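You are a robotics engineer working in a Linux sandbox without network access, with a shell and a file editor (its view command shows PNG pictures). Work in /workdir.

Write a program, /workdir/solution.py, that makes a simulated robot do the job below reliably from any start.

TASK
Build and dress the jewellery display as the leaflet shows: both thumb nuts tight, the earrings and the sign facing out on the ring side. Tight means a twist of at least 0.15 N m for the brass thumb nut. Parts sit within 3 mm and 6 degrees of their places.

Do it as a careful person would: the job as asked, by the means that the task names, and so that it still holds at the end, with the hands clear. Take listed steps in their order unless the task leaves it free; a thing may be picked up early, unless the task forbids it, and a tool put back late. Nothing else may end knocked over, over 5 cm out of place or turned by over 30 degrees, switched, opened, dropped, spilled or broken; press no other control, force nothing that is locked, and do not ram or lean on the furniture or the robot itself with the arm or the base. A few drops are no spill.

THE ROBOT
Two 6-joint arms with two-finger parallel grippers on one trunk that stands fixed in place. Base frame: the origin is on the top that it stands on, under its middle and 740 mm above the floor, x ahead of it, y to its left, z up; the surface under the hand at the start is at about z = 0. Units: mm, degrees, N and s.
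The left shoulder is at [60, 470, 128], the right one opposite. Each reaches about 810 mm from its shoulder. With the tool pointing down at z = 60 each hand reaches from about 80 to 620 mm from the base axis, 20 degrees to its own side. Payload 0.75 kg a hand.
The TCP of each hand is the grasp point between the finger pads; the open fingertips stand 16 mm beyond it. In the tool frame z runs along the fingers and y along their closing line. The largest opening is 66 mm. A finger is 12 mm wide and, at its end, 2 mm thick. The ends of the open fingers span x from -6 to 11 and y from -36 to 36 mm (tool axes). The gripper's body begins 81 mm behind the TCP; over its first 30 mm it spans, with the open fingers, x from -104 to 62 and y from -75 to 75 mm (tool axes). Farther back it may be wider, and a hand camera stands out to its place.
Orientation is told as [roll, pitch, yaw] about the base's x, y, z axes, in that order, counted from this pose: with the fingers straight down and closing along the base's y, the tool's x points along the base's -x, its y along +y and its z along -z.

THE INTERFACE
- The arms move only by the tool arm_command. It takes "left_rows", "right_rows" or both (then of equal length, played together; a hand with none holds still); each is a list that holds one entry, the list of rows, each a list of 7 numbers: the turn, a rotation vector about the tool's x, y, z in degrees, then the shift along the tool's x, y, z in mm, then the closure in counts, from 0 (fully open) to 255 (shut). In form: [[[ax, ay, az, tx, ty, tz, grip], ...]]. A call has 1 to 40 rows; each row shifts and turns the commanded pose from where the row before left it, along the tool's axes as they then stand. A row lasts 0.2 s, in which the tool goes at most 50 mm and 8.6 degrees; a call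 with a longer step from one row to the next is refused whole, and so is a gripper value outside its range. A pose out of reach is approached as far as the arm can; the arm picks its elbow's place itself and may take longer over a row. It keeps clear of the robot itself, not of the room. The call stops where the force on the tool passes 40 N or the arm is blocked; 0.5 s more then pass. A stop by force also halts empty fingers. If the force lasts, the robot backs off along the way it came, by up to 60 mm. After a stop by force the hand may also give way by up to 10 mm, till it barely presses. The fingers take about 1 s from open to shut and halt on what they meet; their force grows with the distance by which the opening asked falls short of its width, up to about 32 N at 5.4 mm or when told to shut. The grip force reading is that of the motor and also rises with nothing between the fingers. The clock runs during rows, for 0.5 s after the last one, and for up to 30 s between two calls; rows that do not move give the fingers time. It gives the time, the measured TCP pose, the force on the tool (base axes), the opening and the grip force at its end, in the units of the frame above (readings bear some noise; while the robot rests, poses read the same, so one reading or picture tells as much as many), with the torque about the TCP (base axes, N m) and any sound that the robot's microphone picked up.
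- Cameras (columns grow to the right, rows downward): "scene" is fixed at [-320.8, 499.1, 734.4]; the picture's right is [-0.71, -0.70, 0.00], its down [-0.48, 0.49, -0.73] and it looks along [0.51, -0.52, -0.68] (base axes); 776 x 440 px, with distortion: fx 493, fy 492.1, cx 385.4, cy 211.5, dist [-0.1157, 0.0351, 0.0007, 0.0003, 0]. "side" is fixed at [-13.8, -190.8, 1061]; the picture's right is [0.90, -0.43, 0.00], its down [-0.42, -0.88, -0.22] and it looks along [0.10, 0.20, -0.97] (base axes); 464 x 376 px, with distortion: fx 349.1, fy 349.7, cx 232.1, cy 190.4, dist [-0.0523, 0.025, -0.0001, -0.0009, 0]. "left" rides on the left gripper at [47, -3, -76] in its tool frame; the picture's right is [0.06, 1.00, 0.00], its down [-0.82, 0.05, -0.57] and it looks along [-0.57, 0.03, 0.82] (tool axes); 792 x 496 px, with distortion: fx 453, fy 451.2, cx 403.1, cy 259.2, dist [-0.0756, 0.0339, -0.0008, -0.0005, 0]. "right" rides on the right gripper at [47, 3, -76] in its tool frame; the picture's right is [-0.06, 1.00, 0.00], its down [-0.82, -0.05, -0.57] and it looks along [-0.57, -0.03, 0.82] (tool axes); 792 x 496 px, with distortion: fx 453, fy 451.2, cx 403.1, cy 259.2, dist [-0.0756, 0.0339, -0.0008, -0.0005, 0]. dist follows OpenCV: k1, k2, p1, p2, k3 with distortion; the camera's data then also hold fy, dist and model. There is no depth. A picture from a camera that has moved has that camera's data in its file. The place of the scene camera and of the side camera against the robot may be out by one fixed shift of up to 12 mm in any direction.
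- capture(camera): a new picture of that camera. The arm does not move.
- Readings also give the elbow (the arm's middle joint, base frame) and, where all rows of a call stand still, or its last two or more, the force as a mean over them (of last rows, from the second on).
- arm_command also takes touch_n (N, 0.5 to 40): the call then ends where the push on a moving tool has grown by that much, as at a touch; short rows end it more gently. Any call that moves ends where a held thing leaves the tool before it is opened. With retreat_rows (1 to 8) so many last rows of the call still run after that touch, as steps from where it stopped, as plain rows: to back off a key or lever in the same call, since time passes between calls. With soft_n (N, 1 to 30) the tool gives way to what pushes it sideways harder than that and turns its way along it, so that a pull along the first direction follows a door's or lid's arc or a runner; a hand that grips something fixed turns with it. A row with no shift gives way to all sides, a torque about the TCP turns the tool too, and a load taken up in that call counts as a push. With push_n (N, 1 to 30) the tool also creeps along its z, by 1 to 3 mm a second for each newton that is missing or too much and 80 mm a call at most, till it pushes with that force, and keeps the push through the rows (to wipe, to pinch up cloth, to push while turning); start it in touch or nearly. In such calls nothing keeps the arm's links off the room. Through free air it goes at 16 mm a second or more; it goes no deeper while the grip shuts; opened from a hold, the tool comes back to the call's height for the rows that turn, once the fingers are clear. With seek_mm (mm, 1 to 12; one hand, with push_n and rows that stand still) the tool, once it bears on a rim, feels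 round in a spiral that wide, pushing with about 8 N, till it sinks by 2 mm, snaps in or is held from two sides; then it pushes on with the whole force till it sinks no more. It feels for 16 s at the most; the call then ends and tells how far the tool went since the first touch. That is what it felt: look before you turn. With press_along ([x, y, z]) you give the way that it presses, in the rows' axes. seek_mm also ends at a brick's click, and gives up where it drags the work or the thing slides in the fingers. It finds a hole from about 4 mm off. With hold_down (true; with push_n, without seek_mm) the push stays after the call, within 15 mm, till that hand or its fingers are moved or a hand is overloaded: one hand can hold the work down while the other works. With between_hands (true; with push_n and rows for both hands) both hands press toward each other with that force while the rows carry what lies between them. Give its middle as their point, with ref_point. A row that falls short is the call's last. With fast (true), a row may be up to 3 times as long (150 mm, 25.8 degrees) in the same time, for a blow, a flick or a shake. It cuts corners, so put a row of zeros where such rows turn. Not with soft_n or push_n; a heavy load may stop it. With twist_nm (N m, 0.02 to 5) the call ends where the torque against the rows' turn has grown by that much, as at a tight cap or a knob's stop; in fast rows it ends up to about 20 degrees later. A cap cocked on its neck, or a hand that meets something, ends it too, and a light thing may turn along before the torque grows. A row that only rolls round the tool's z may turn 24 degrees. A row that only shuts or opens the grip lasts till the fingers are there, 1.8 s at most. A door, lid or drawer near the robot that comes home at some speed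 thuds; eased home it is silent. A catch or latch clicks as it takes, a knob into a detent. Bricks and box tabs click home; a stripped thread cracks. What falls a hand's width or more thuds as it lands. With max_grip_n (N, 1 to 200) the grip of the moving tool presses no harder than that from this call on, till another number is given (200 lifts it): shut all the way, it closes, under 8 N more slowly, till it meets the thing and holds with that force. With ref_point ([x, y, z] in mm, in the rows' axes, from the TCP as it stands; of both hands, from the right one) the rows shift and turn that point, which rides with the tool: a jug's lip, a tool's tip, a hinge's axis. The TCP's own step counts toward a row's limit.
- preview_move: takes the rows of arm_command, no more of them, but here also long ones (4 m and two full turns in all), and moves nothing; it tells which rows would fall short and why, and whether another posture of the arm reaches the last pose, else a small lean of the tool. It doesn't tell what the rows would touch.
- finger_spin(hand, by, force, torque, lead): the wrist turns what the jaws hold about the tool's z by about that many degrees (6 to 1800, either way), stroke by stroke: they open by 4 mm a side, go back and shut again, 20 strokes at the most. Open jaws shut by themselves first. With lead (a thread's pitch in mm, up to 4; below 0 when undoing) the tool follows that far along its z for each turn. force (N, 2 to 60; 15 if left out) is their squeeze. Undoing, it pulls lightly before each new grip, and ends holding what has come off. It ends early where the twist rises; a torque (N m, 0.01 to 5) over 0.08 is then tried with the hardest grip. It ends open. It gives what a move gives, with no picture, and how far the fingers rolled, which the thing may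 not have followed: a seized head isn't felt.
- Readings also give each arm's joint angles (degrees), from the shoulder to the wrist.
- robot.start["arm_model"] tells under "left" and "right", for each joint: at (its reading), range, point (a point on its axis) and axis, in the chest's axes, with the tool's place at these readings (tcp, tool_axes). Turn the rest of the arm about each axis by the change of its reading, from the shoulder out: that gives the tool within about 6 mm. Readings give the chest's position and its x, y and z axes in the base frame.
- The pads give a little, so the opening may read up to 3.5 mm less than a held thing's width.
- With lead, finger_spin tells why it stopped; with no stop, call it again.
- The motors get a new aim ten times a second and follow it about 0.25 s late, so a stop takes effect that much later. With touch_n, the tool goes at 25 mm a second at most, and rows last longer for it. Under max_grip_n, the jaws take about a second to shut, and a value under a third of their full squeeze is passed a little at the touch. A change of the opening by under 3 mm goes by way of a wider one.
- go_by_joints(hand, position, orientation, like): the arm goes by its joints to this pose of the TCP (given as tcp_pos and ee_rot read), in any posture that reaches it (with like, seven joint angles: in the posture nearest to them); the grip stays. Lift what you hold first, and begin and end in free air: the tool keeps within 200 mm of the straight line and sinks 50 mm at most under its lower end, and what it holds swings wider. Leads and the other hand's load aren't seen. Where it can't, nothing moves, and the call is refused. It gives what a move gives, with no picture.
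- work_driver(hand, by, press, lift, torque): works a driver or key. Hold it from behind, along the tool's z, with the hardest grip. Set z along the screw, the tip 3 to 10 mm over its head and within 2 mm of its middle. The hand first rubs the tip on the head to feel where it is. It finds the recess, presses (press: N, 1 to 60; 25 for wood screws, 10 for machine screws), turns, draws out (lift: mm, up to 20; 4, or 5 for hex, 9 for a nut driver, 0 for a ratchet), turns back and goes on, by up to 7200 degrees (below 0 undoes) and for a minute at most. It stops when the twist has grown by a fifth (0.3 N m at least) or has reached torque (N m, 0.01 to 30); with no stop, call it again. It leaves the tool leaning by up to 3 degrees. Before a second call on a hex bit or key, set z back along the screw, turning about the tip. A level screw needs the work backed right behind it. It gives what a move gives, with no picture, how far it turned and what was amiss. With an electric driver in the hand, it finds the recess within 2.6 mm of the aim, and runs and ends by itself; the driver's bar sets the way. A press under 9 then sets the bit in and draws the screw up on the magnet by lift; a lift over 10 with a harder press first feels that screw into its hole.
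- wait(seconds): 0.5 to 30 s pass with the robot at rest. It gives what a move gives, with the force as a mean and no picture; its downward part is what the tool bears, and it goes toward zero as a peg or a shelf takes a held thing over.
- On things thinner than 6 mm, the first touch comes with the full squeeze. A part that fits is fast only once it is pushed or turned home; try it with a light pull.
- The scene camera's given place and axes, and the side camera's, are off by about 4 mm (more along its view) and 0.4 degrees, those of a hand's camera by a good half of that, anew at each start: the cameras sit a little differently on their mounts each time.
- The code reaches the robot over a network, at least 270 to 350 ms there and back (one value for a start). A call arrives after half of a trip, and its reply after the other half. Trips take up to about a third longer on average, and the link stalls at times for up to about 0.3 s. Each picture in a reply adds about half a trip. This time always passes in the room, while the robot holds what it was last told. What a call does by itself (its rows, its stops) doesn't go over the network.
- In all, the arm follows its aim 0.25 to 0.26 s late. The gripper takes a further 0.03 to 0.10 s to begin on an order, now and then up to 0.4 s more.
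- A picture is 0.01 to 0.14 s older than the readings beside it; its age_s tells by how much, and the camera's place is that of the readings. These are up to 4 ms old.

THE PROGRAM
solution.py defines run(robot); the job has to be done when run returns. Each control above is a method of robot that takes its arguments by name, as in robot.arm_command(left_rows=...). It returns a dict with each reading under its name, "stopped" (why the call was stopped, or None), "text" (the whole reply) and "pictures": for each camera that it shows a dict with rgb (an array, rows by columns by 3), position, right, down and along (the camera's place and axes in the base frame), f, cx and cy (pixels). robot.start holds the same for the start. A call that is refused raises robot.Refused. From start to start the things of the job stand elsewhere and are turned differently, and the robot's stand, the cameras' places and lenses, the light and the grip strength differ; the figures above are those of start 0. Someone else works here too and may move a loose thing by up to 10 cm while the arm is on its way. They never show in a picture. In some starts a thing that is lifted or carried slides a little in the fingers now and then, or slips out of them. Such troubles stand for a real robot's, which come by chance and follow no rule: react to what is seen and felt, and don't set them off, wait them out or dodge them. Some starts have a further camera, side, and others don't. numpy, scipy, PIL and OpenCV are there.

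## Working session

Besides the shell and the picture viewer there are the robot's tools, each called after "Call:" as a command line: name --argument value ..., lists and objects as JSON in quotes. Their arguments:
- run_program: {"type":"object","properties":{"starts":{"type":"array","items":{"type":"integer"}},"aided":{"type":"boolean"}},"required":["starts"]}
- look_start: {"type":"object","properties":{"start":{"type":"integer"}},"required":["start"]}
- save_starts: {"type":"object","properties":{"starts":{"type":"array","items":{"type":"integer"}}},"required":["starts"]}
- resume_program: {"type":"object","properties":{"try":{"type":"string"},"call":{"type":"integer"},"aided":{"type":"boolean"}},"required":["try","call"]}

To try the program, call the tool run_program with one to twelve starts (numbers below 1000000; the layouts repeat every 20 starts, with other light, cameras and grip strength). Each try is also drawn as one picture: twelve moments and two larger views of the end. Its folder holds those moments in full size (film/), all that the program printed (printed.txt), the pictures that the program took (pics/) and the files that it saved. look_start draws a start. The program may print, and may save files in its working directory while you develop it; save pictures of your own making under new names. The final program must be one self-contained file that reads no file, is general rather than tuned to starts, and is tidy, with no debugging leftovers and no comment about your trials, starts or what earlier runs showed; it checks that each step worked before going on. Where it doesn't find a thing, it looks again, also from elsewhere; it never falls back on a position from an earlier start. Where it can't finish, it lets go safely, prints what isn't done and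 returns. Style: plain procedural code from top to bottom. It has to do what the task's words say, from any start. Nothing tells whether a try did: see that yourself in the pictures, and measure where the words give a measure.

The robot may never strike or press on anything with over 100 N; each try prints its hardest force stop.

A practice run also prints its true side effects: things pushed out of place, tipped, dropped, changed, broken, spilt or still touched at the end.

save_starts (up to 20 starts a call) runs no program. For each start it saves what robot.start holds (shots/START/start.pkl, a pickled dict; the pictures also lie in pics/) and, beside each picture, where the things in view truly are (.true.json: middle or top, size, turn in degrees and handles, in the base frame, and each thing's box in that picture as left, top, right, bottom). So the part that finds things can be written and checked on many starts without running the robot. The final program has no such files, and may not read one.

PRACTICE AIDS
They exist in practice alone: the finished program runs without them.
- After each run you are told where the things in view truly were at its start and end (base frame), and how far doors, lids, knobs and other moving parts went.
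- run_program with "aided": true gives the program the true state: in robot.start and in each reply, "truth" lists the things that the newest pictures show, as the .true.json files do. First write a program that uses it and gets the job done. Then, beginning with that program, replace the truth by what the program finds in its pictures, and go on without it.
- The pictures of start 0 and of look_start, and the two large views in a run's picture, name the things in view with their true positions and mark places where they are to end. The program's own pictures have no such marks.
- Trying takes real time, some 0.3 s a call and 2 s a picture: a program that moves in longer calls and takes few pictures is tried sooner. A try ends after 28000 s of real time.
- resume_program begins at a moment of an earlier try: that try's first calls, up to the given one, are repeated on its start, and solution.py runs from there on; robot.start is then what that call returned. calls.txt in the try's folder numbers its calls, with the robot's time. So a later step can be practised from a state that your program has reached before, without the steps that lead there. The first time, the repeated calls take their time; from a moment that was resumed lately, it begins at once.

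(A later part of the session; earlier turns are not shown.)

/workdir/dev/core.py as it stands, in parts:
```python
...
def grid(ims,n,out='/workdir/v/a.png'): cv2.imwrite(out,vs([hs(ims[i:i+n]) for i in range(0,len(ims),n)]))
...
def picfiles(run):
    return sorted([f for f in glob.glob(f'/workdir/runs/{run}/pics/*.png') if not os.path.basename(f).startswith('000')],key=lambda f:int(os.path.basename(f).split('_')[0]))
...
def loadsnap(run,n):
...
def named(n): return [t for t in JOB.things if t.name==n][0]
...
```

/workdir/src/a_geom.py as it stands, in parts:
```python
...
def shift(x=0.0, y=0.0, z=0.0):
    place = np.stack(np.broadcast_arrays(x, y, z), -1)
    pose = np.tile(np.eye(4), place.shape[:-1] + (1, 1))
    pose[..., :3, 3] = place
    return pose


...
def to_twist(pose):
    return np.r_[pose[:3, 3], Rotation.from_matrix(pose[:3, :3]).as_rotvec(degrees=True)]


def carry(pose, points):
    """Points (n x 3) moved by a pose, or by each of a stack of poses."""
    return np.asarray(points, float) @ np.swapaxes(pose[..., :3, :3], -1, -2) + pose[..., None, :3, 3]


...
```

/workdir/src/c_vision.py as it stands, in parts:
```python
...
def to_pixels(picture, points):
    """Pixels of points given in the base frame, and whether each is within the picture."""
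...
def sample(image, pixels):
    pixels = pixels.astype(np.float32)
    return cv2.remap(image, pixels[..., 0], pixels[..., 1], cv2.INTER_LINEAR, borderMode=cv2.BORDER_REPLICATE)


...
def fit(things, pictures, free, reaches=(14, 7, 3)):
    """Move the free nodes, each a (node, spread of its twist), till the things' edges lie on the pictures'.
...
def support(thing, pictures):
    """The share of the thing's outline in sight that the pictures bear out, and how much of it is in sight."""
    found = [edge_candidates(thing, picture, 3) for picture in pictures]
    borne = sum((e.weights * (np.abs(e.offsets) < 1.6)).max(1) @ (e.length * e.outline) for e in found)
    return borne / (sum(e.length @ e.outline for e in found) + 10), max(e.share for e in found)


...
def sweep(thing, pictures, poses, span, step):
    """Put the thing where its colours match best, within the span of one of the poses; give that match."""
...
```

Call:
run_program --starts '[0,1,2,3,4,5,6,7,8,9]' --aided true

```text
start 0: the program ran to its end; ended at 200 s after 70 calls; force stops 0; side effects: none; picture: runs/010_start0/film.png
truly, at the start (base frame, mm): display base middle [301.0, 7.0, 13.0], turned -87.0 degrees; square post middle [340.0, 192.0, 60.0], turned -112.0 degrees; square post middle [401.0, -83.0, 60.0], turned -86.0 degrees; slotted shelf middle [195.0, 10.0, 8.0], turned -90.0 degrees; ring cone middle [67.0, 201.0, 27.0], turned 112.0 degrees; jade ring middle [331.0, 302.0, 5.0], turned 113.0 degrees; ring cone middle [452.0, 305.0, 27.0], turned -19.0 degrees; amber ring middle [110.0, 149.0, 5.0], turned -56.0 degrees; ring cone middle [277.0, 214.0, 27.0], turned -17.0 degrees; amethyst ring middle [126.0, 332.0, 5.0], turned 100.0 degrees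; turquoise earring card middle [172.0, -377.0, 41.0], turned -89.0 degrees; carnelian earring card middle [241.0, -291.0, 41.0], turned -89.0 degrees; lapis earring card middle [171.0, -292.0, 41.0], turned -89.0 degrees; small sign middle [241.0, -376.0, 31.0], turned -89.0 degrees; brass thumb nut middle [95.0, -6.0, 8.0], turned 79.0 degrees; brass thumb nut middle [17.0, -293.0, 8.0], turned -147.0 degrees
truly, at the end (base frame, mm): display base middle [301.0, 7.0, 13.0], turned -87.0 degrees; square post middle [340.0, 192.0, 60.0], turned -112.0 degrees; square post middle [401.0, -83.0, 60.0], turned -86.0 degrees; slotted shelf middle [195.0, 10.0, 8.0], turned -90.0 degrees; ring cone middle [67.0, 201.0, 27.0], turned 112.0 degrees; jade ring middle [331.0, 302.0, 5.0], turned 113.0 degrees; ring cone middle [452.0, 305.0, 27.0], turned -19.0 degrees; amber ring middle [110.0, 149.0, 5.0], turned -56.0 degrees; ring cone middle [277.0, 214.0, 27.0], turned -17.0 degrees; amethyst ring middle [126.0, 332.0, 5.0], turned 100.0 degrees; turquoise earring card middle [172.0, -377.0, 41.0], turned -89.0 degrees; carnelian earring card middle [241.0, -291.0, 41.0], turned -89.0 degrees; lapis earring card middle [171.0, -292.0, 41.0], turned -89.0 degrees; small sign middle [241.0, -376.0, 31.0], turned -89.0 degrees; brass thumb nut middle [95.0, -6.0, 8.0], turned 79.0 degrees; brass thumb nut middle [17.0, -293.0, 8.0], turned -147.0 degrees

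start 1: the program ran to its end; ended at 185 s after 71 calls; force stops 0; side effects: none; picture: runs/010_start1/film.png
truly, at the start (base frame, mm): display base middle [407.0, 16.0, 13.0], turned -89.0 degrees; square post middle [433.0, 180.0, 60.0], turned -89.0 degrees; square post middle [419.0, -199.0, 60.0], turned -58.0 degrees; slotted shelf middle [127.0, -95.0, 8.0], turned 73.0 degrees; ring cone middle [246.0, 87.0, 27.0], turned 142.0 degrees; jade ring middle [516.0, 60.0, 5.0], turned 12.0 degrees; ring cone middle [189.0, 143.0, 27.0], turned -51.0 degrees; amber ring middle [230.0, 341.0, 5.0], turned -128.0 degrees; ring cone middle [324.0, 260.0, 27.0], turned 157.0 degrees; amethyst ring middle [461.0, 396.0, 5.0], turned -109.0 degrees; turquoise earring card middle [388.0, -405.0, 41.0], turned -64.0 degrees; carnelian earring card middle [413.0, -298.0, 41.0], turned -64.0 degrees; lapis earring card middle [350.0, -329.0, 41.0], turned -64.0 degrees; small sign middle [450.0, -374.0, 31.0], turned -64.0 degrees; brass thumb nut middle [286.0, 151.0, 8.0], turned 141.0 degrees; brass thumb nut middle [524.0, -246.0, 8.0], turned -99.0 degrees
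truly, at the end (base frame, mm): display base middle [407.0, 16.0, 13.0], turned -89.0 degrees; square post middle [433.0, 180.0, 60.0], turned -89.0 degrees; square post middle [419.0, -199.0, 60.0], turned -58.0 degrees; slotted shelf middle [127.0, -95.0, 8.0], turned 73.0 degrees; ring cone middle [246.0, 87.0, 27.0], turned 142.0 degrees; jade ring middle [516.0, 60.0, 5.0], turned 12.0 degrees; ring cone middle [189.0, 143.0, 27.0], turned -51.0 degrees; amber ring middle [230.0, 341.0, 5.0], turned -128.0 degrees; ring cone middle [324.0, 260.0, 27.0], turned 157.0 degrees; amethyst ring middle [461.0, 396.0, 5.0], turned -109.0 degrees; turquoise earring card middle [388.0, -405.0, 41.0], turned -64.0 degrees; carnelian earring card middle [413.0, -298.0, 41.0], turned -64.0 degrees; lapis earring card middle [350.0, -329.0, 41.0], turned -64.0 degrees; small sign middle [450.0, -374.0, 31.0], turned -64.0 degrees; brass thumb nut middle [286.0, 151.0, 8.0], turned 141.0 degrees; brass thumb nut middle [524.0, -246.0, 8.0], turned -99.0 degrees

start 2: the program ran to its end; ended at 196 s after 72 calls; force stops 0; side effects: none; picture: runs/010_start2/film.png
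truly, at the start (base frame, mm): display base middle [288.0, 8.0, 13.0], turned -97.0 degrees; square post middle [304.0, 198.0, 60.0], turned -66.0 degrees; square post middle [381.0, -205.0, 60.0], turned -63.0 degrees; slotted shelf middle [118.0, -117.0, 8.0], turned -94.0 degrees; ring cone middle [120.0, 112.0, 27.0], turned 107.0 degrees; jade ring middle [246.0, 336.0, 5.0], turned -72.0 degrees; ring cone middle [88.0, 284.0, 27.0], turned -144.0 degrees; amber ring middle [181.0, 286.0, 5.0], turned -160.0 degrees; ring cone middle [407.0, 302.0, 27.0], turned -35.0 degrees; amethyst ring middle [405.0, -54.0, 5.0], turned -132.0 degrees; turquoise earring card middle [228.0, -273.0, 41.0], turned -107.0 degrees; carnelian earring card middle [320.0, -213.0, 41.0], turned -107.0 degrees; lapis earring card middle [253.0, -192.0, 41.0], turned -107.0 degrees; small sign middle [294.0, -294.0, 31.0], turned -107.0 degrees; brass thumb nut middle [253.0, 216.0, 8.0], turned -70.0 degrees; brass thumb nut middle [204.0, -387.0, 8.0], turned -93.0 degrees
truly, at the end (base frame, mm): display base middle [288.0, 8.0, 13.0], turned -97.0 degrees; square post middle [304.0, 198.0, 60.0], turned -66.0 degrees; square post middle [381.0, -205.0, 60.0], turned -63.0 degrees; slotted shelf middle [118.0, -117.0, 8.0], turned -94.0 degrees; ring cone middle [120.0, 112.0, 27.0], turned 107.0 degrees; jade ring middle [246.0, 336.0, 5.0], turned -72.0 degrees; ring cone middle [88.0, 284.0, 27.0], turned -144.0 degrees; amber ring middle [181.0, 286.0, 5.0], turned -160.0 degrees; ring cone middle [407.0, 302.0, 27.0], turned -35.0 degrees; amethyst ring middle [405.0, -54.0, 5.0], turned -132.0 degrees; turquoise earring card middle [228.0, -273.0, 41.0], turned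 -107.0 degrees; carnelian earring card middle [320.0, -213.0, 41.0], turned -107.0 degrees; lapis earring card middle [253.0, -192.0, 41.0], turned -107.0 degrees; small sign middle [294.0, -294.0, 31.0], turned -107.0 degrees; brass thumb nut middle [253.0, 216.0, 8.0], turned -70.0 degrees; brass thumb nut middle [204.0, -387.0, 8.0], turned -93.0 degrees

start 3: the program ran to its end; ended at 187 s after 70 calls; force stops 0; side effects: none; picture: runs/010_start3/film.png
truly, at the start (base frame, mm): display base middle [344.0, -38.0, 13.0], turned -103.0 degrees; square post middle [439.0, 205.0, 60.0], turned -96.0 degrees; square post middle [417.0, -220.0, 60.0], turned -125.0 degrees; slotted shelf middle [155.0, -96.0, 8.0], turned -82.0 degrees; ring cone middle [407.0, 140.0, 27.0], turned 95.0 degrees; jade ring middle [300.0, 189.0, 5.0], turned -92.0 degrees; ring cone middle [487.0, 22.0, 27.0], turned -35.0 degrees; amber ring middle [273.0, 398.0, 5.0], turned 19.0 degrees; ring cone middle [290.0, 325.0, 27.0], turned -7.0 degrees; amethyst ring middle [493.0, 139.0, 5.0], turned 27.0 degrees; turquoise earring card middle [304.0, -372.0, 41.0], turned -90.0 degrees; carnelian earring card middle [374.0, -287.0, 41.0], turned -90.0 degrees; lapis earring card middle [304.0, -287.0, 41.0], turned -90.0 degrees; small sign middle [373.0, -372.0, 31.0], turned -90.0 degrees; brass thumb nut middle [321.0, 271.0, 8.0], turned 131.0 degrees; brass thumb nut middle [468.0, -294.0, 8.0], turned -27.0 degrees
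truly, at the end (base frame, mm): display base middle [344.0, -38.0, 13.0], turned -103.0 degrees; square post middle [439.0, 205.0, 60.0], turned -96.0 degrees; square post middle [417.0, -220.0, 60.0], turned -125.0 degrees; slotted shelf middle [155.0, -96.0, 8.0], turned -82.0 degrees; ring cone middle [407.0, 140.0, 27.0], turned 95.0 degrees; jade ring middle [300.0, 189.0, 5.0], turned -92.0 degrees; ring cone middle [487.0, 22.0, 27.0], turned -35.0 degrees; amber ring middle [273.0, 398.0, 5.0], turned 19.0 degrees; ring cone middle [290.0, 325.0, 27.0], turned -7.0 degrees; amethyst ring middle [493.0, 139.0, 5.0], turned 27.0 degrees; turquoise earring card middle [304.0, -372.0, 41.0], turned -90.0 degrees; carnelian earring card middle [374.0, -287.0, 41.0], turned -90.0 degrees; lapis earring card middle [304.0, -287.0, 41.0], turned -90.0 degrees; small sign middle [373.0, -372.0, 31.0], turned -90.0 degrees; brass thumb nut middle [321.0, 271.0, 8.0], turned 131.0 degrees; brass thumb nut middle [468.0, -294.0, 8.0], turned -27.0 degrees

start 4: the program ran to its end; ended at 173 s after 69 calls; force stops 0; side effects: none; picture: runs/010_start4/film.png
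truly, at the start (base frame, mm): display base middle [387.0, -59.0, 13.0], turned -90.0 degrees; square post middle [499.0, 187.0, 60.0], turned -94.0 degrees; square post middle [390.0, -288.0, 60.0], turned -104.0 degrees; slotted shelf middle [220.0, -98.0, 8.0], turned 90.0 degrees; ring cone middle [486.0, 64.0, 27.0], turned -112.0 degrees; jade ring middle [213.0, 86.0, 5.0], turned 18.0 degrees; ring cone middle [368.0, 374.0, 27.0], turned -165.0 degrees; amber ring middle [132.0, 268.0, 5.0], turned 20.0 degrees; ring cone middle [147.0, -6.0, 27.0], turned 30.0 degrees; amethyst ring middle [433.0, 191.0, 5.0], turned -79.0 degrees; turquoise earring card middle [241.0, -374.0, 41.0], turned -105.0 degrees; carnelian earring card middle [331.0, -309.0, 41.0], turned -105.0 degrees; lapis earring card middle [263.0, -291.0, 41.0], turned -105.0 degrees; small sign middle [308.0, -391.0, 31.0], turned -105.0 degrees; brass thumb nut middle [429.0, 137.0, 8.0], turned 9.0 degrees; brass thumb nut middle [286.0, -144.0, 8.0], turned 128.0 degrees
truly, at the end (base frame, mm): display base middle [387.0, -59.0, 13.0], turned -90.0 degrees; square post middle [499.0, 187.0, 60.0], turned -94.0 degrees; square post middle [390.0, -288.0, 60.0], turned -104.0 degrees; slotted shelf middle [220.0, -98.0, 8.0], turned 90.0 degrees; ring cone middle [486.0, 64.0, 27.0], turned -112.0 degrees; jade ring middle [213.0, 86.0, 5.0], turned 18.0 degrees; ring cone middle [368.0, 374.0, 27.0], turned -165.0 degrees; amber ring middle [132.0, 268.0, 5.0], turned 20.0 degrees; ring cone middle [147.0, -6.0, 27.0], turned 30.0 degrees; amethyst ring middle [433.0, 191.0, 5.0], turned -79.0 degrees; turquoise earring card middle [241.0, -374.0, 41.0], turned -105.0 degrees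; carnelian earring card middle [331.0, -309.0, 41.0], turned -105.0 degrees; lapis earring card middle [263.0, -291.0, 41.0], turned -105.0 degrees; small sign middle [308.0, -391.0, 31.0], turned -105.0 degrees; brass thumb nut middle [429.0, 137.0, 8.0], turned 9.0 degrees; brass thumb nut middle [286.0, -144.0, 8.0], turned 128.0 degrees

start 5: the program ran to its end; ended at 180 s after 71 calls; force stops 0; side effects: none; picture: runs/010_start5/film.png
truly, at the start (base frame, mm): display base middle [380.0, 30.0, 13.0], turned -97.0 degrees; square post middle [446.0, 247.0, 60.0], turned -120.0 degrees; square post middle [418.0, -159.0, 60.0], turned -94.0 degrees; slotted shelf middle [240.0, 20.0, 8.0], turned -86.0 degrees; ring cone middle [175.0, 229.0, 27.0], turned -163.0 degrees; jade ring middle [375.0, 229.0, 5.0], turned -46.0 degrees; ring cone middle [442.0, 325.0, 27.0], turned -27.0 degrees; amber ring middle [288.0, 323.0, 5.0], turned 14.0 degrees; ring cone middle [253.0, 192.0, 27.0], turned -8.0 degrees; amethyst ring middle [265.0, 243.0, 5.0], turned 121.0 degrees; turquoise earring card middle [299.0, -377.0, 41.0], turned -85.0 degrees; carnelian earring card middle [362.0, -287.0, 41.0], turned -85.0 degrees; lapis earring card middle [292.0, -293.0, 41.0], turned -85.0 degrees; small sign middle [368.0, -371.0, 31.0], turned -85.0 degrees; brass thumb nut middle [150.0, 25.0, 8.0], turned -126.0 degrees; brass thumb nut middle [550.0, -249.0, 8.0], turned -108.0 degrees
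truly, at the end (base frame, mm): display base middle [380.0, 30.0, 13.0], turned -97.0 degrees; square post middle [446.0, 247.0, 60.0], turned -120.0 degrees; square post middle [418.0, -159.0, 60.0], turned -94.0 degrees; slotted shelf middle [240.0, 20.0, 8.0], turned -86.0 degrees; ring cone middle [175.0, 229.0, 27.0], turned -163.0 degrees; jade ring middle [375.0, 229.0, 5.0], turned -46.0 degrees; ring cone middle [442.0, 325.0, 27.0], turned -27.0 degrees; amber ring middle [288.0, 323.0, 5.0], turned 14.0 degrees; ring cone middle [253.0, 192.0, 27.0], turned -8.0 degrees; amethyst ring middle [265.0, 243.0, 5.0], turned 121.0 degrees; turquoise earring card middle [299.0, -377.0, 41.0], turned -85.0 degrees; carnelian earring card middle [362.0, -287.0, 41.0], turned -85.0 degrees; lapis earring card middle [292.0, -293.0, 41.0], turned -85.0 degrees; small sign middle [368.0, -371.0, 31.0], turned -85.0 degrees; brass thumb nut middle [150.0, 25.0, 8.0], turned -126.0 degrees; brass thumb nut middle [550.0, -249.0, 8.0], turned -108.0 degrees

start 6: the program ran to its end; ended at 176 s after 69 calls; force stops 0; side effects: none; picture: runs/010_start6/film.png
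truly, at the start (base frame, mm): display base middle [415.0, 10.0, 13.0], turned -90.0 degrees; square post middle [423.0, 235.0, 60.0], turned -99.0 degrees; square post middle [458.0, -241.0, 60.0], turned -64.0 degrees; slotted shelf middle [268.0, -32.0, 8.0], turned 92.0 degrees; ring cone middle [129.0, 220.0, 27.0], turned 116.0 degrees; jade ring middle [291.0, 145.0, 5.0], turned 113.0 degrees; ring cone middle [494.0, 315.0, 27.0], turned -100.0 degrees; amber ring middle [475.0, 240.0, 5.0], turned 6.0 degrees; ring cone middle [341.0, 187.0, 27.0], turned 179.0 degrees; amethyst ring middle [308.0, 232.0, 5.0], turned 120.0 degrees; turquoise earring card middle [261.0, -302.0, 41.0], turned -92.0 degrees; carnelian earring card middle [335.0, -221.0, 41.0], turned -92.0 degrees; lapis earring card middle [265.0, -218.0, 41.0], turned -92.0 degrees; small sign middle [330.0, -305.0, 31.0], turned -92.0 degrees; brass thumb nut middle [317.0, 303.0, 8.0], turned -96.0 degrees; brass thumb nut middle [404.0, -307.0, 8.0], turned 101.0 degrees
truly, at the end (base frame, mm): display base middle [415.0, 10.0, 13.0], turned -90.0 degrees; square post middle [423.0, 235.0, 60.0], turned -99.0 degrees; square post middle [458.0, -241.0, 60.0], turned -64.0 degrees; slotted shelf middle [268.0, -32.0, 8.0], turned 92.0 degrees; ring cone middle [129.0, 220.0, 27.0], turned 116.0 degrees; jade ring middle [291.0, 145.0, 5.0], turned 113.0 degrees; ring cone middle [494.0, 315.0, 27.0], turned -100.0 degrees; amber ring middle [475.0, 240.0, 5.0], turned 6.0 degrees; ring cone middle [341.0, 187.0, 27.0], turned 179.0 degrees; amethyst ring middle [308.0, 232.0, 5.0], turned 120.0 degrees; turquoise earring card middle [261.0, -302.0, 41.0], turned -92.0 degrees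; carnelian earring card middle [335.0, -221.0, 41.0], turned -92.0 degrees; lapis earring card middle [265.0, -218.0, 41.0], turned -92.0 degrees; small sign middle [330.0, -305.0, 31.0], turned -92.0 degrees; brass thumb nut middle [317.0, 303.0, 8.0], turned -96.0 degrees; brass thumb nut middle [404.0, -307.0, 8.0], turned 101.0 degrees

start 7: the program ran to its end; ended at 178 s after 72 calls; force stops 0; side effects: none; picture: runs/010_start7/film.png
truly, at the start (base frame, mm): display base middle [392.0, 23.0, 13.0], turned -95.0 degrees; square post middle [392.0, 261.0, 60.0], turned -84.0 degrees; square post middle [449.0, -217.0, 60.0], turned -70.0 degrees; slotted shelf middle [186.0, 69.0, 8.0], turned -104.0 degrees; ring cone middle [279.0, 452.0, 27.0], turned -156.0 degrees; jade ring middle [333.0, 232.0, 5.0], turned 0.0 degrees; ring cone middle [288.0, 190.0, 27.0], turned -92.0 degrees; amber ring middle [61.0, 185.0, 5.0], turned 53.0 degrees; ring cone middle [227.0, 273.0, 27.0], turned -96.0 degrees; amethyst ring middle [136.0, 259.0, 5.0], turned 42.0 degrees; turquoise earring card middle [257.0, -333.0, 41.0], turned -88.0 degrees; carnelian earring card middle [323.0, -246.0, 41.0], turned -88.0 degrees; lapis earring card middle [253.0, -249.0, 41.0], turned -88.0 degrees; small sign middle [326.0, -331.0, 31.0], turned -88.0 degrees; brass thumb nut middle [400.0, 198.0, 8.0], turned -121.0 degrees; brass thumb nut middle [387.0, -268.0, 8.0], turned 74.0 degrees
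truly, at the end (base frame, mm): display base middle [392.0, 23.0, 13.0], turned -95.0 degrees; square post middle [449.0, -217.0, 60.0], turned -70.0 degrees; slotted shelf middle [186.0, 69.0, 8.0], turned -104.0 degrees; ring cone middle [279.0, 452.0, 27.0], turned -156.0 degrees; jade ring middle [333.0, 232.0, 5.0], turned 0.0 degrees; ring cone middle [288.0, 190.0, 27.0], turned -92.0 degrees; amber ring middle [61.0, 185.0, 5.0], turned 53.0 degrees; ring cone middle [227.0, 273.0, 27.0], turned -96.0 degrees; amethyst ring middle [136.0, 259.0, 5.0], turned 42.0 degrees; turquoise earring card middle [257.0, -333.0, 41.0], turned -88.0 degrees; carnelian earring card middle [323.0, -246.0, 41.0], turned -88.0 degrees; lapis earring card middle [253.0, -249.0, 41.0], turned -88.0 degrees; small sign middle [326.0, -331.0, 31.0], turned -88.0 degrees; brass thumb nut middle [400.0, 198.0, 8.0], turned -121.0 degrees; brass thumb nut middle [387.0, -268.0, 8.0], turned 74.0 degrees; leaflet middle [582.0, -17.0, 133.0], turned -90.0 degrees

start 8: the program ran to its end; ended at 182 s after 71 calls; force stops 0; side effects: none; picture: runs/010_start8/film.png
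truly, at the start (base frame, mm): display base middle [354.0, -11.0, 13.0], turned -86.0 degrees; square post middle [448.0, 220.0, 60.0], turned -100.0 degrees; square post middle [436.0, -194.0, 60.0], turned -59.0 degrees; slotted shelf middle [239.0, -24.0, 8.0], turned 90.0 degrees; ring cone middle [151.0, 192.0, 27.0], turned 39.0 degrees; jade ring middle [178.0, -10.0, 5.0], turned 9.0 degrees; ring cone middle [313.0, 238.0, 27.0], turned -35.0 degrees; amber ring middle [513.0, 310.0, 5.0], turned -65.0 degrees; ring cone middle [427.0, 168.0, 27.0], turned 28.0 degrees; amethyst ring middle [221.0, 279.0, 5.0], turned 168.0 degrees; turquoise earring card middle [271.0, -329.0, 41.0], turned -61.0 degrees; carnelian earring card middle [291.0, -221.0, 41.0], turned -61.0 degrees; lapis earring card middle [230.0, -255.0, 41.0], turned -61.0 degrees; small sign middle [332.0, -295.0, 31.0], turned -61.0 degrees; brass thumb nut middle [134.0, 57.0, 8.0], turned 88.0 degrees; brass thumb nut middle [459.0, 51.0, 8.0], turned -139.0 degrees
truly, at the end (base frame, mm): display base middle [354.0, -11.0, 13.0], turned -86.0 degrees; square post middle [448.0, 220.0, 60.0], turned -100.0 degrees; square post middle [436.0, -194.0, 60.0], turned -59.0 degrees; slotted shelf middle [239.0, -24.0, 8.0], turned 90.0 degrees; ring cone middle [151.0, 192.0, 27.0], turned 39.0 degrees; jade ring middle [178.0, -10.0, 5.0], turned 9.0 degrees; ring cone middle [313.0, 238.0, 27.0], turned -35.0 degrees; amber ring middle [513.0, 310.0, 5.0], turned -65.0 degrees; ring cone middle [427.0, 168.0, 27.0], turned 28.0 degrees; amethyst ring middle [221.0, 279.0, 5.0], turned 168.0 degrees; turquoise earring card middle [271.0, -329.0, 41.0], turned -61.0 degrees; carnelian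 earring card middle [291.0, -221.0, 41.0], turned -61.0 degrees; lapis earring card middle [230.0, -255.0, 41.0], turned -61.0 degrees; small sign middle [332.0, -295.0, 31.0], turned -61.0 degrees; brass thumb nut middle [134.0, 57.0, 8.0], turned 88.0 degrees; brass thumb nut middle [459.0, 51.0, 8.0], turned -139.0 degrees

start 9: the program ran to its end; ended at 200 s after 69 calls; force stops 0; side effects: none; picture: runs/010_start9/film.png
truly, at the start (base frame, mm): display base middle [415.0, -33.0, 13.0], turned -91.0 degrees; square post middle [479.0, 171.0, 60.0], turned -63.0 degrees; square post middle [363.0, -260.0, 60.0], turned -71.0 degrees; slotted shelf middle [164.0, -235.0, 8.0], turned -175.0 degrees; ring cone middle [251.0, -44.0, 27.0], turned 61.0 degrees; jade ring middle [256.0, -141.0, 5.0], turned 136.0 degrees; ring cone middle [111.0, 244.0, 27.0], turned -157.0 degrees; amber ring middle [323.0, 193.0, 5.0], turned 68.0 degrees; ring cone middle [314.0, 256.0, 27.0], turned 52.0 degrees; amethyst ring middle [357.0, 376.0, 5.0], turned -143.0 degrees; turquoise earring card middle [343.0, -434.0, 41.0], turned -88.0 degrees; carnelian earring card middle [411.0, -347.0, 41.0], turned -88.0 degrees; lapis earring card middle [341.0, -349.0, 41.0], turned -88.0 degrees; small sign middle [413.0, -431.0, 31.0], turned -88.0 degrees; brass thumb nut middle [294.0, 78.0, 8.0], turned -105.0 degrees; brass thumb nut middle [510.0, 54.0, 8.0], turned -79.0 degrees
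truly, at the end (base frame, mm): display base middle [415.0, -33.0, 13.0], turned -91.0 degrees; square post middle [479.0, 171.0, 60.0], turned -63.0 degrees; square post middle [363.0, -260.0, 60.0], turned -71.0 degrees; slotted shelf middle [164.0, -235.0, 8.0], turned -175.0 degrees; ring cone middle [251.0, -44.0, 27.0], turned 61.0 degrees; jade ring middle [256.0, -141.0, 5.0], turned 136.0 degrees; ring cone middle [111.0, 244.0, 27.0], turned -157.0 degrees; amber ring middle [323.0, 193.0, 5.0], turned 68.0 degrees; ring cone middle [314.0, 256.0, 27.0], turned 52.0 degrees; amethyst ring middle [357.0, 376.0, 5.0], turned -143.0 degrees; turquoise earring card middle [343.0, -434.0, 41.0], turned -88.0 degrees; carnelian earring card middle [411.0, -347.0, 41.0], turned -88.0 degrees; lapis earring card middle [341.0, -349.0, 41.0], turned -88.0 degrees; small sign middle [413.0, -431.0, 31.0], turned -88.0 degrees; brass thumb nut middle [294.0, 78.0, 8.0], turned -105.0 degrees; brass thumb nut middle [510.0, 54.0, 8.0], turned -79.0 degrees
```

```bash
cd /workdir/dev && for s in 0 1 2 3 4 5 6 7 8 9; do grep adjust ../runs/010_start$s/log.txt | tail -1 | sed 's/  */ /g' | cut -d' ' -f5-; done; python - <<'EOF'
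from core import *
ims=[]
for s in range(10):
    f=picfiles(f'010_start{s}')[-1];im=cv2.imread(f);ims.append(cv2.resize(im[:330],None,fx=.62,fy=.62,interpolation=cv2.INTER_AREA))
grid(ims,3)
EOF
```

```text
adjust [302.35 8.14 -87.17 0.94 -0.37 -0.23 -4.06 1.27 -1.67 7.07 5.16 -0.72 -0.28 -0.21 0.13 0.02 -0.16 -0.08 0.48 0.16 -0.24 -1.78 0.27 -0.83 0.66 2.42 -0.42 0.21 -0.13 -0.23 0.01 0.06 0.05] 1.05
adjust [409.46 17.46 -89.78 -1.21 -0.07 0.16 3.48 1.57 -0.37 8.62 -0.09 -0.48 -0.13 -0.21 0.43 -0. 0.02 0.01 0.01 0. -0.27 -1.2 1.21 -2.25 1.75 4.69 -0.79 0.02 0.11 0.02 0.02 0.13 0.07] 1.12
adjust [288.59 6.88 -97.19 0.65 0.12 0.1 -1.64 -0.08 -0.22 0.56 -0.03 1.41 -0.03 0.4 0.1 -0.05 -0.04 -0.03 -1.28 -0.05 0.26 2.57 1.04 0. 1.98 -0.66 1.22 0.04 -0.07 -0.03 0.02 0.03 0.03] 0.56
adjust [ 343.97 -37.78 -103.11 -0.67 0.23 -0.2 2.24 -2.12 0.7 -7.58 -0.17 0.26 -0.02 0.13 0.05 -0.02 -0.02 -0.02 0.77 -0.13 -0.23 -2.52 -0.97 0.13 -4.32 3.07 -1.03 0.2 -0.18 -0.57 0.
adjust [389.68 -59.49 -90.18 0.6 -0.43 0.35 -2.03 -1.03 -1.24 0.61 1.21 -0.34 -0.46 -0.11 0.14 0.01 -0.02 -0.02 0.35 0.29 -0.26 -1.66 -1.09 0.99 -3. 1.31 -0.15 0.04 -0.15 -0.38 0.03 0.06 0.05] 1.32
adjust [378.64 30.59 -96.76 0.49 0.18 0.24 -0.28 1. 0.41 0.87 -1.69 1.79 -0.01 -0.18 0.1 0.05 -0.05 -0.03 0.13 -0.07 0.05 -0.17 -1.6 -1.45 -6. 0.36 0.3 0.03 -0.05 -0.23 0.03 0.12 0.06] 0.64
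adjust [411.75 7.19 -90.51 -0.22 0.2 0.04 0.29 0.85 1.16 1.45 -1.87 0.98 0.13 -0.14 -0.08 0.02 -0.02 -0.02 0.06 0.16 -0.5 -1.7 0.77 -2.47 -7.45 2.09 -2.17 0.21 -0.08 0.07 0.02 0.09 0.05] 0.59
adjust [394.15 19.72 -94.99 -0.06 -0.16 0.31 0.47 -0.27 1.19 2.46 -3.24 0.29 -0.12 -0.09 -0.35 0. -0.04 -0.03 -1.18 0.07 0.03 2.26 0.92 -1.55 2.86 -1.49 1.49 -0.14 -0.19 0.27 0.04 0.05 0.05] 0.66
adjust [353.77 -11.44 -86.34 -0.46 0.23 -0.18 1.34 -0.27 0.69 -1.56 -0.91 0.7 -0.23 -0.16 -0.4 0.04 -0.06 -0.05 -0.91 0.23 -0.28 1.68 1.5 -1.85 1.65 0.5 0.42 0.07 -0.05 -0.24 -0.02 0.09 0.05] 0.98
adjust [423.56 -35.47 -91.73 -1.38 0.87 -0.63 0.69 -0.09 4.39 15.6 5.03 5.24 -0.29 -0.48 0.46 0.06 -0.18 -0.07 -0.92 0.02 0.53 -1.19 0.81 6.5 4.77 7.28 1.72 -0.12 -0.2 -0.1 0.03 0.05 0.04] 4.25
```

View /workdir/v/a.png

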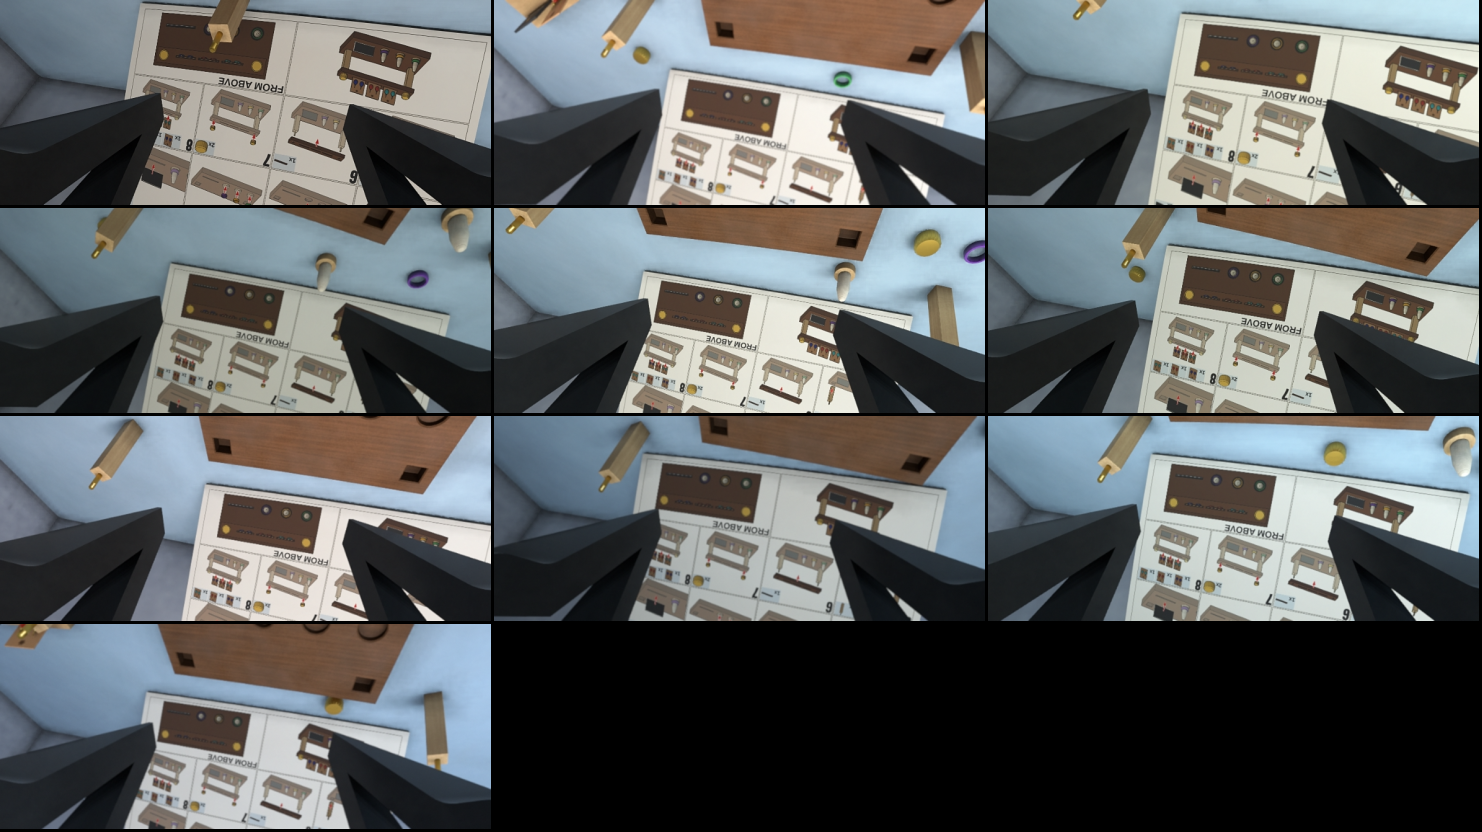

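```bash
cd /workdir/dev && grep -E 'sight|spot' ../runs/010_start9/log.txt | cut -c1-120; python - <<'EOF'
from core import *
ims=[]
for s in range(10):
    P,L=loadsnap(f'010_start{s}',1)
    lf=named('leaflet');L.screens=[t for t in L.screens if t.kind=='gripper']
    sc=sweep(lf,[L],[shift(530,-40)],100,6);fit([lf],[L],[(lf,[10,10,.1,.1,.1,1])],(24,10,3))
    print(s,'%.2f'%sc,to_twist(lf.pose)[[0,1,5]],'%.2f %.2f'%support(lf,[L]))
    u,v=np.meshgrid(np.linspace(-20,-240,330),np.linspace(190,0,285));d=np.array([155,240])/norm([155,240])
    px=to_pixels(L,carry(lf.pose,np.stack([v*d[0],u,v*d[1]],-1)))[0];im=sample(L.rgb,px)[:,:,::-1].astype(float);im=im/np.percentile(im,90,(0,1))*230
    ims.append(im.clip(0,255).astype(np.uint8))
grid(ims,5)
EOF
```

```text
   6.0 c3 p1 spot [336.73 202.6 ] [415.5  -16.38  -6.78  -1.2    2.31 -86.21]
   6.0 c3 p1 sight left 0.94 0.89 [-0.   -0.02  0.02 -0.05  0.01  0.01]
  15.8 c5 p2 sight left 0.60 0.94 [  3.06 -22.46   3.01  -1.79  -3.42  -3.85]
  20.3 c7 p3 sight left 0.94 0.72 [17.69  3.12  9.11  0.6  -1.98 -0.07]
  25.0 c9 p4 sight left 0.93 0.82 [13.71  2.63  7.84 -1.64 -1.52 -0.14]
  34.6 c11 p5 sight left 0.93 0.80 [ 8.   -1.23  4.59  1.07 -0.96 -0.6 ]
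  38.1 c13 p6 sight left 0.91 1.00 [-1.12 -0.89  0.04 -0.73 -0.04  0.2 ]
  42.5 c15 p7 sight left 0.95 0.80 [ 3.5  -1.34  0.76  0.39 -0.37 -0.17]
  49.1 c17 p8 sight left 0.95 0.77 [ 1.33  0.31  0.94 -0.12  0.27  0.04]
  58.0 c20 p9 spot [317.74 187.19] [415.69 -12.48  15.73   5.14  -0.24 -85.49]
  58.0 c20 p9 sight right 0.93 0.93 [-0.03  0.03 -0.05 -0.    0.01  0.  ]
  68.1 c22 p10 sight right 0.97 0.93 [-10.45  -7.94   3.51  -0.51   1.61   1.09]
  74.0 c24 p11 sight right 0.97 0.89 [ 1.1  -1.35 -1.15 -0.68  0.12  0.03]
  80.1 c26 p12 sight right 0.85 0.79 [ 0.26  0.36 -0.78  0.47  0.14  0.01]
  89.4 c28 p13 sight right 0.96 0.92 [-0.49  0.42  0.59 -0.53  0.35  0.11]
  93.5 c30 p14 sight right 0.96 0.74 [ 0.61 -0.36  0.29 -0.48  0.12  0.08]
  98.3 c32 p15 sight right 0.91 0.95 [ 0.07 -0.13  0.3  -0.05  0.12  0.09]
 106.7 c34 p16 sight right 0.95 0.84 [ 0.15  0.21 -0.18 -0.5   0.1   0.03]
0 0.46 [442.15   2.1    0.57] 0.69 0.55
1 0.43 [554.1   26.04  -0.61] 0.59 0.71
2 0.35 [453.05  12.15   0.83] 0.49 0.55
3 0.28 [540.41  17.56  -2.92] 0.62 0.69
4 0.40 [547.89 -61.3   -1.19] 0.63 0.66
5 0.47 [486.06  68.42   0.33] 0.59 0.61
6 0.32 [540.2    2.22   1.52] 0.46 0.68
7 0.42 [493.9    3.88   0.38] 0.60 0.62
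8 0.50 [495.92  44.73  -0.84] 0.57 0.65
9 0.38 [554.26 -20.74  -0.93] 0.60 0.67
```

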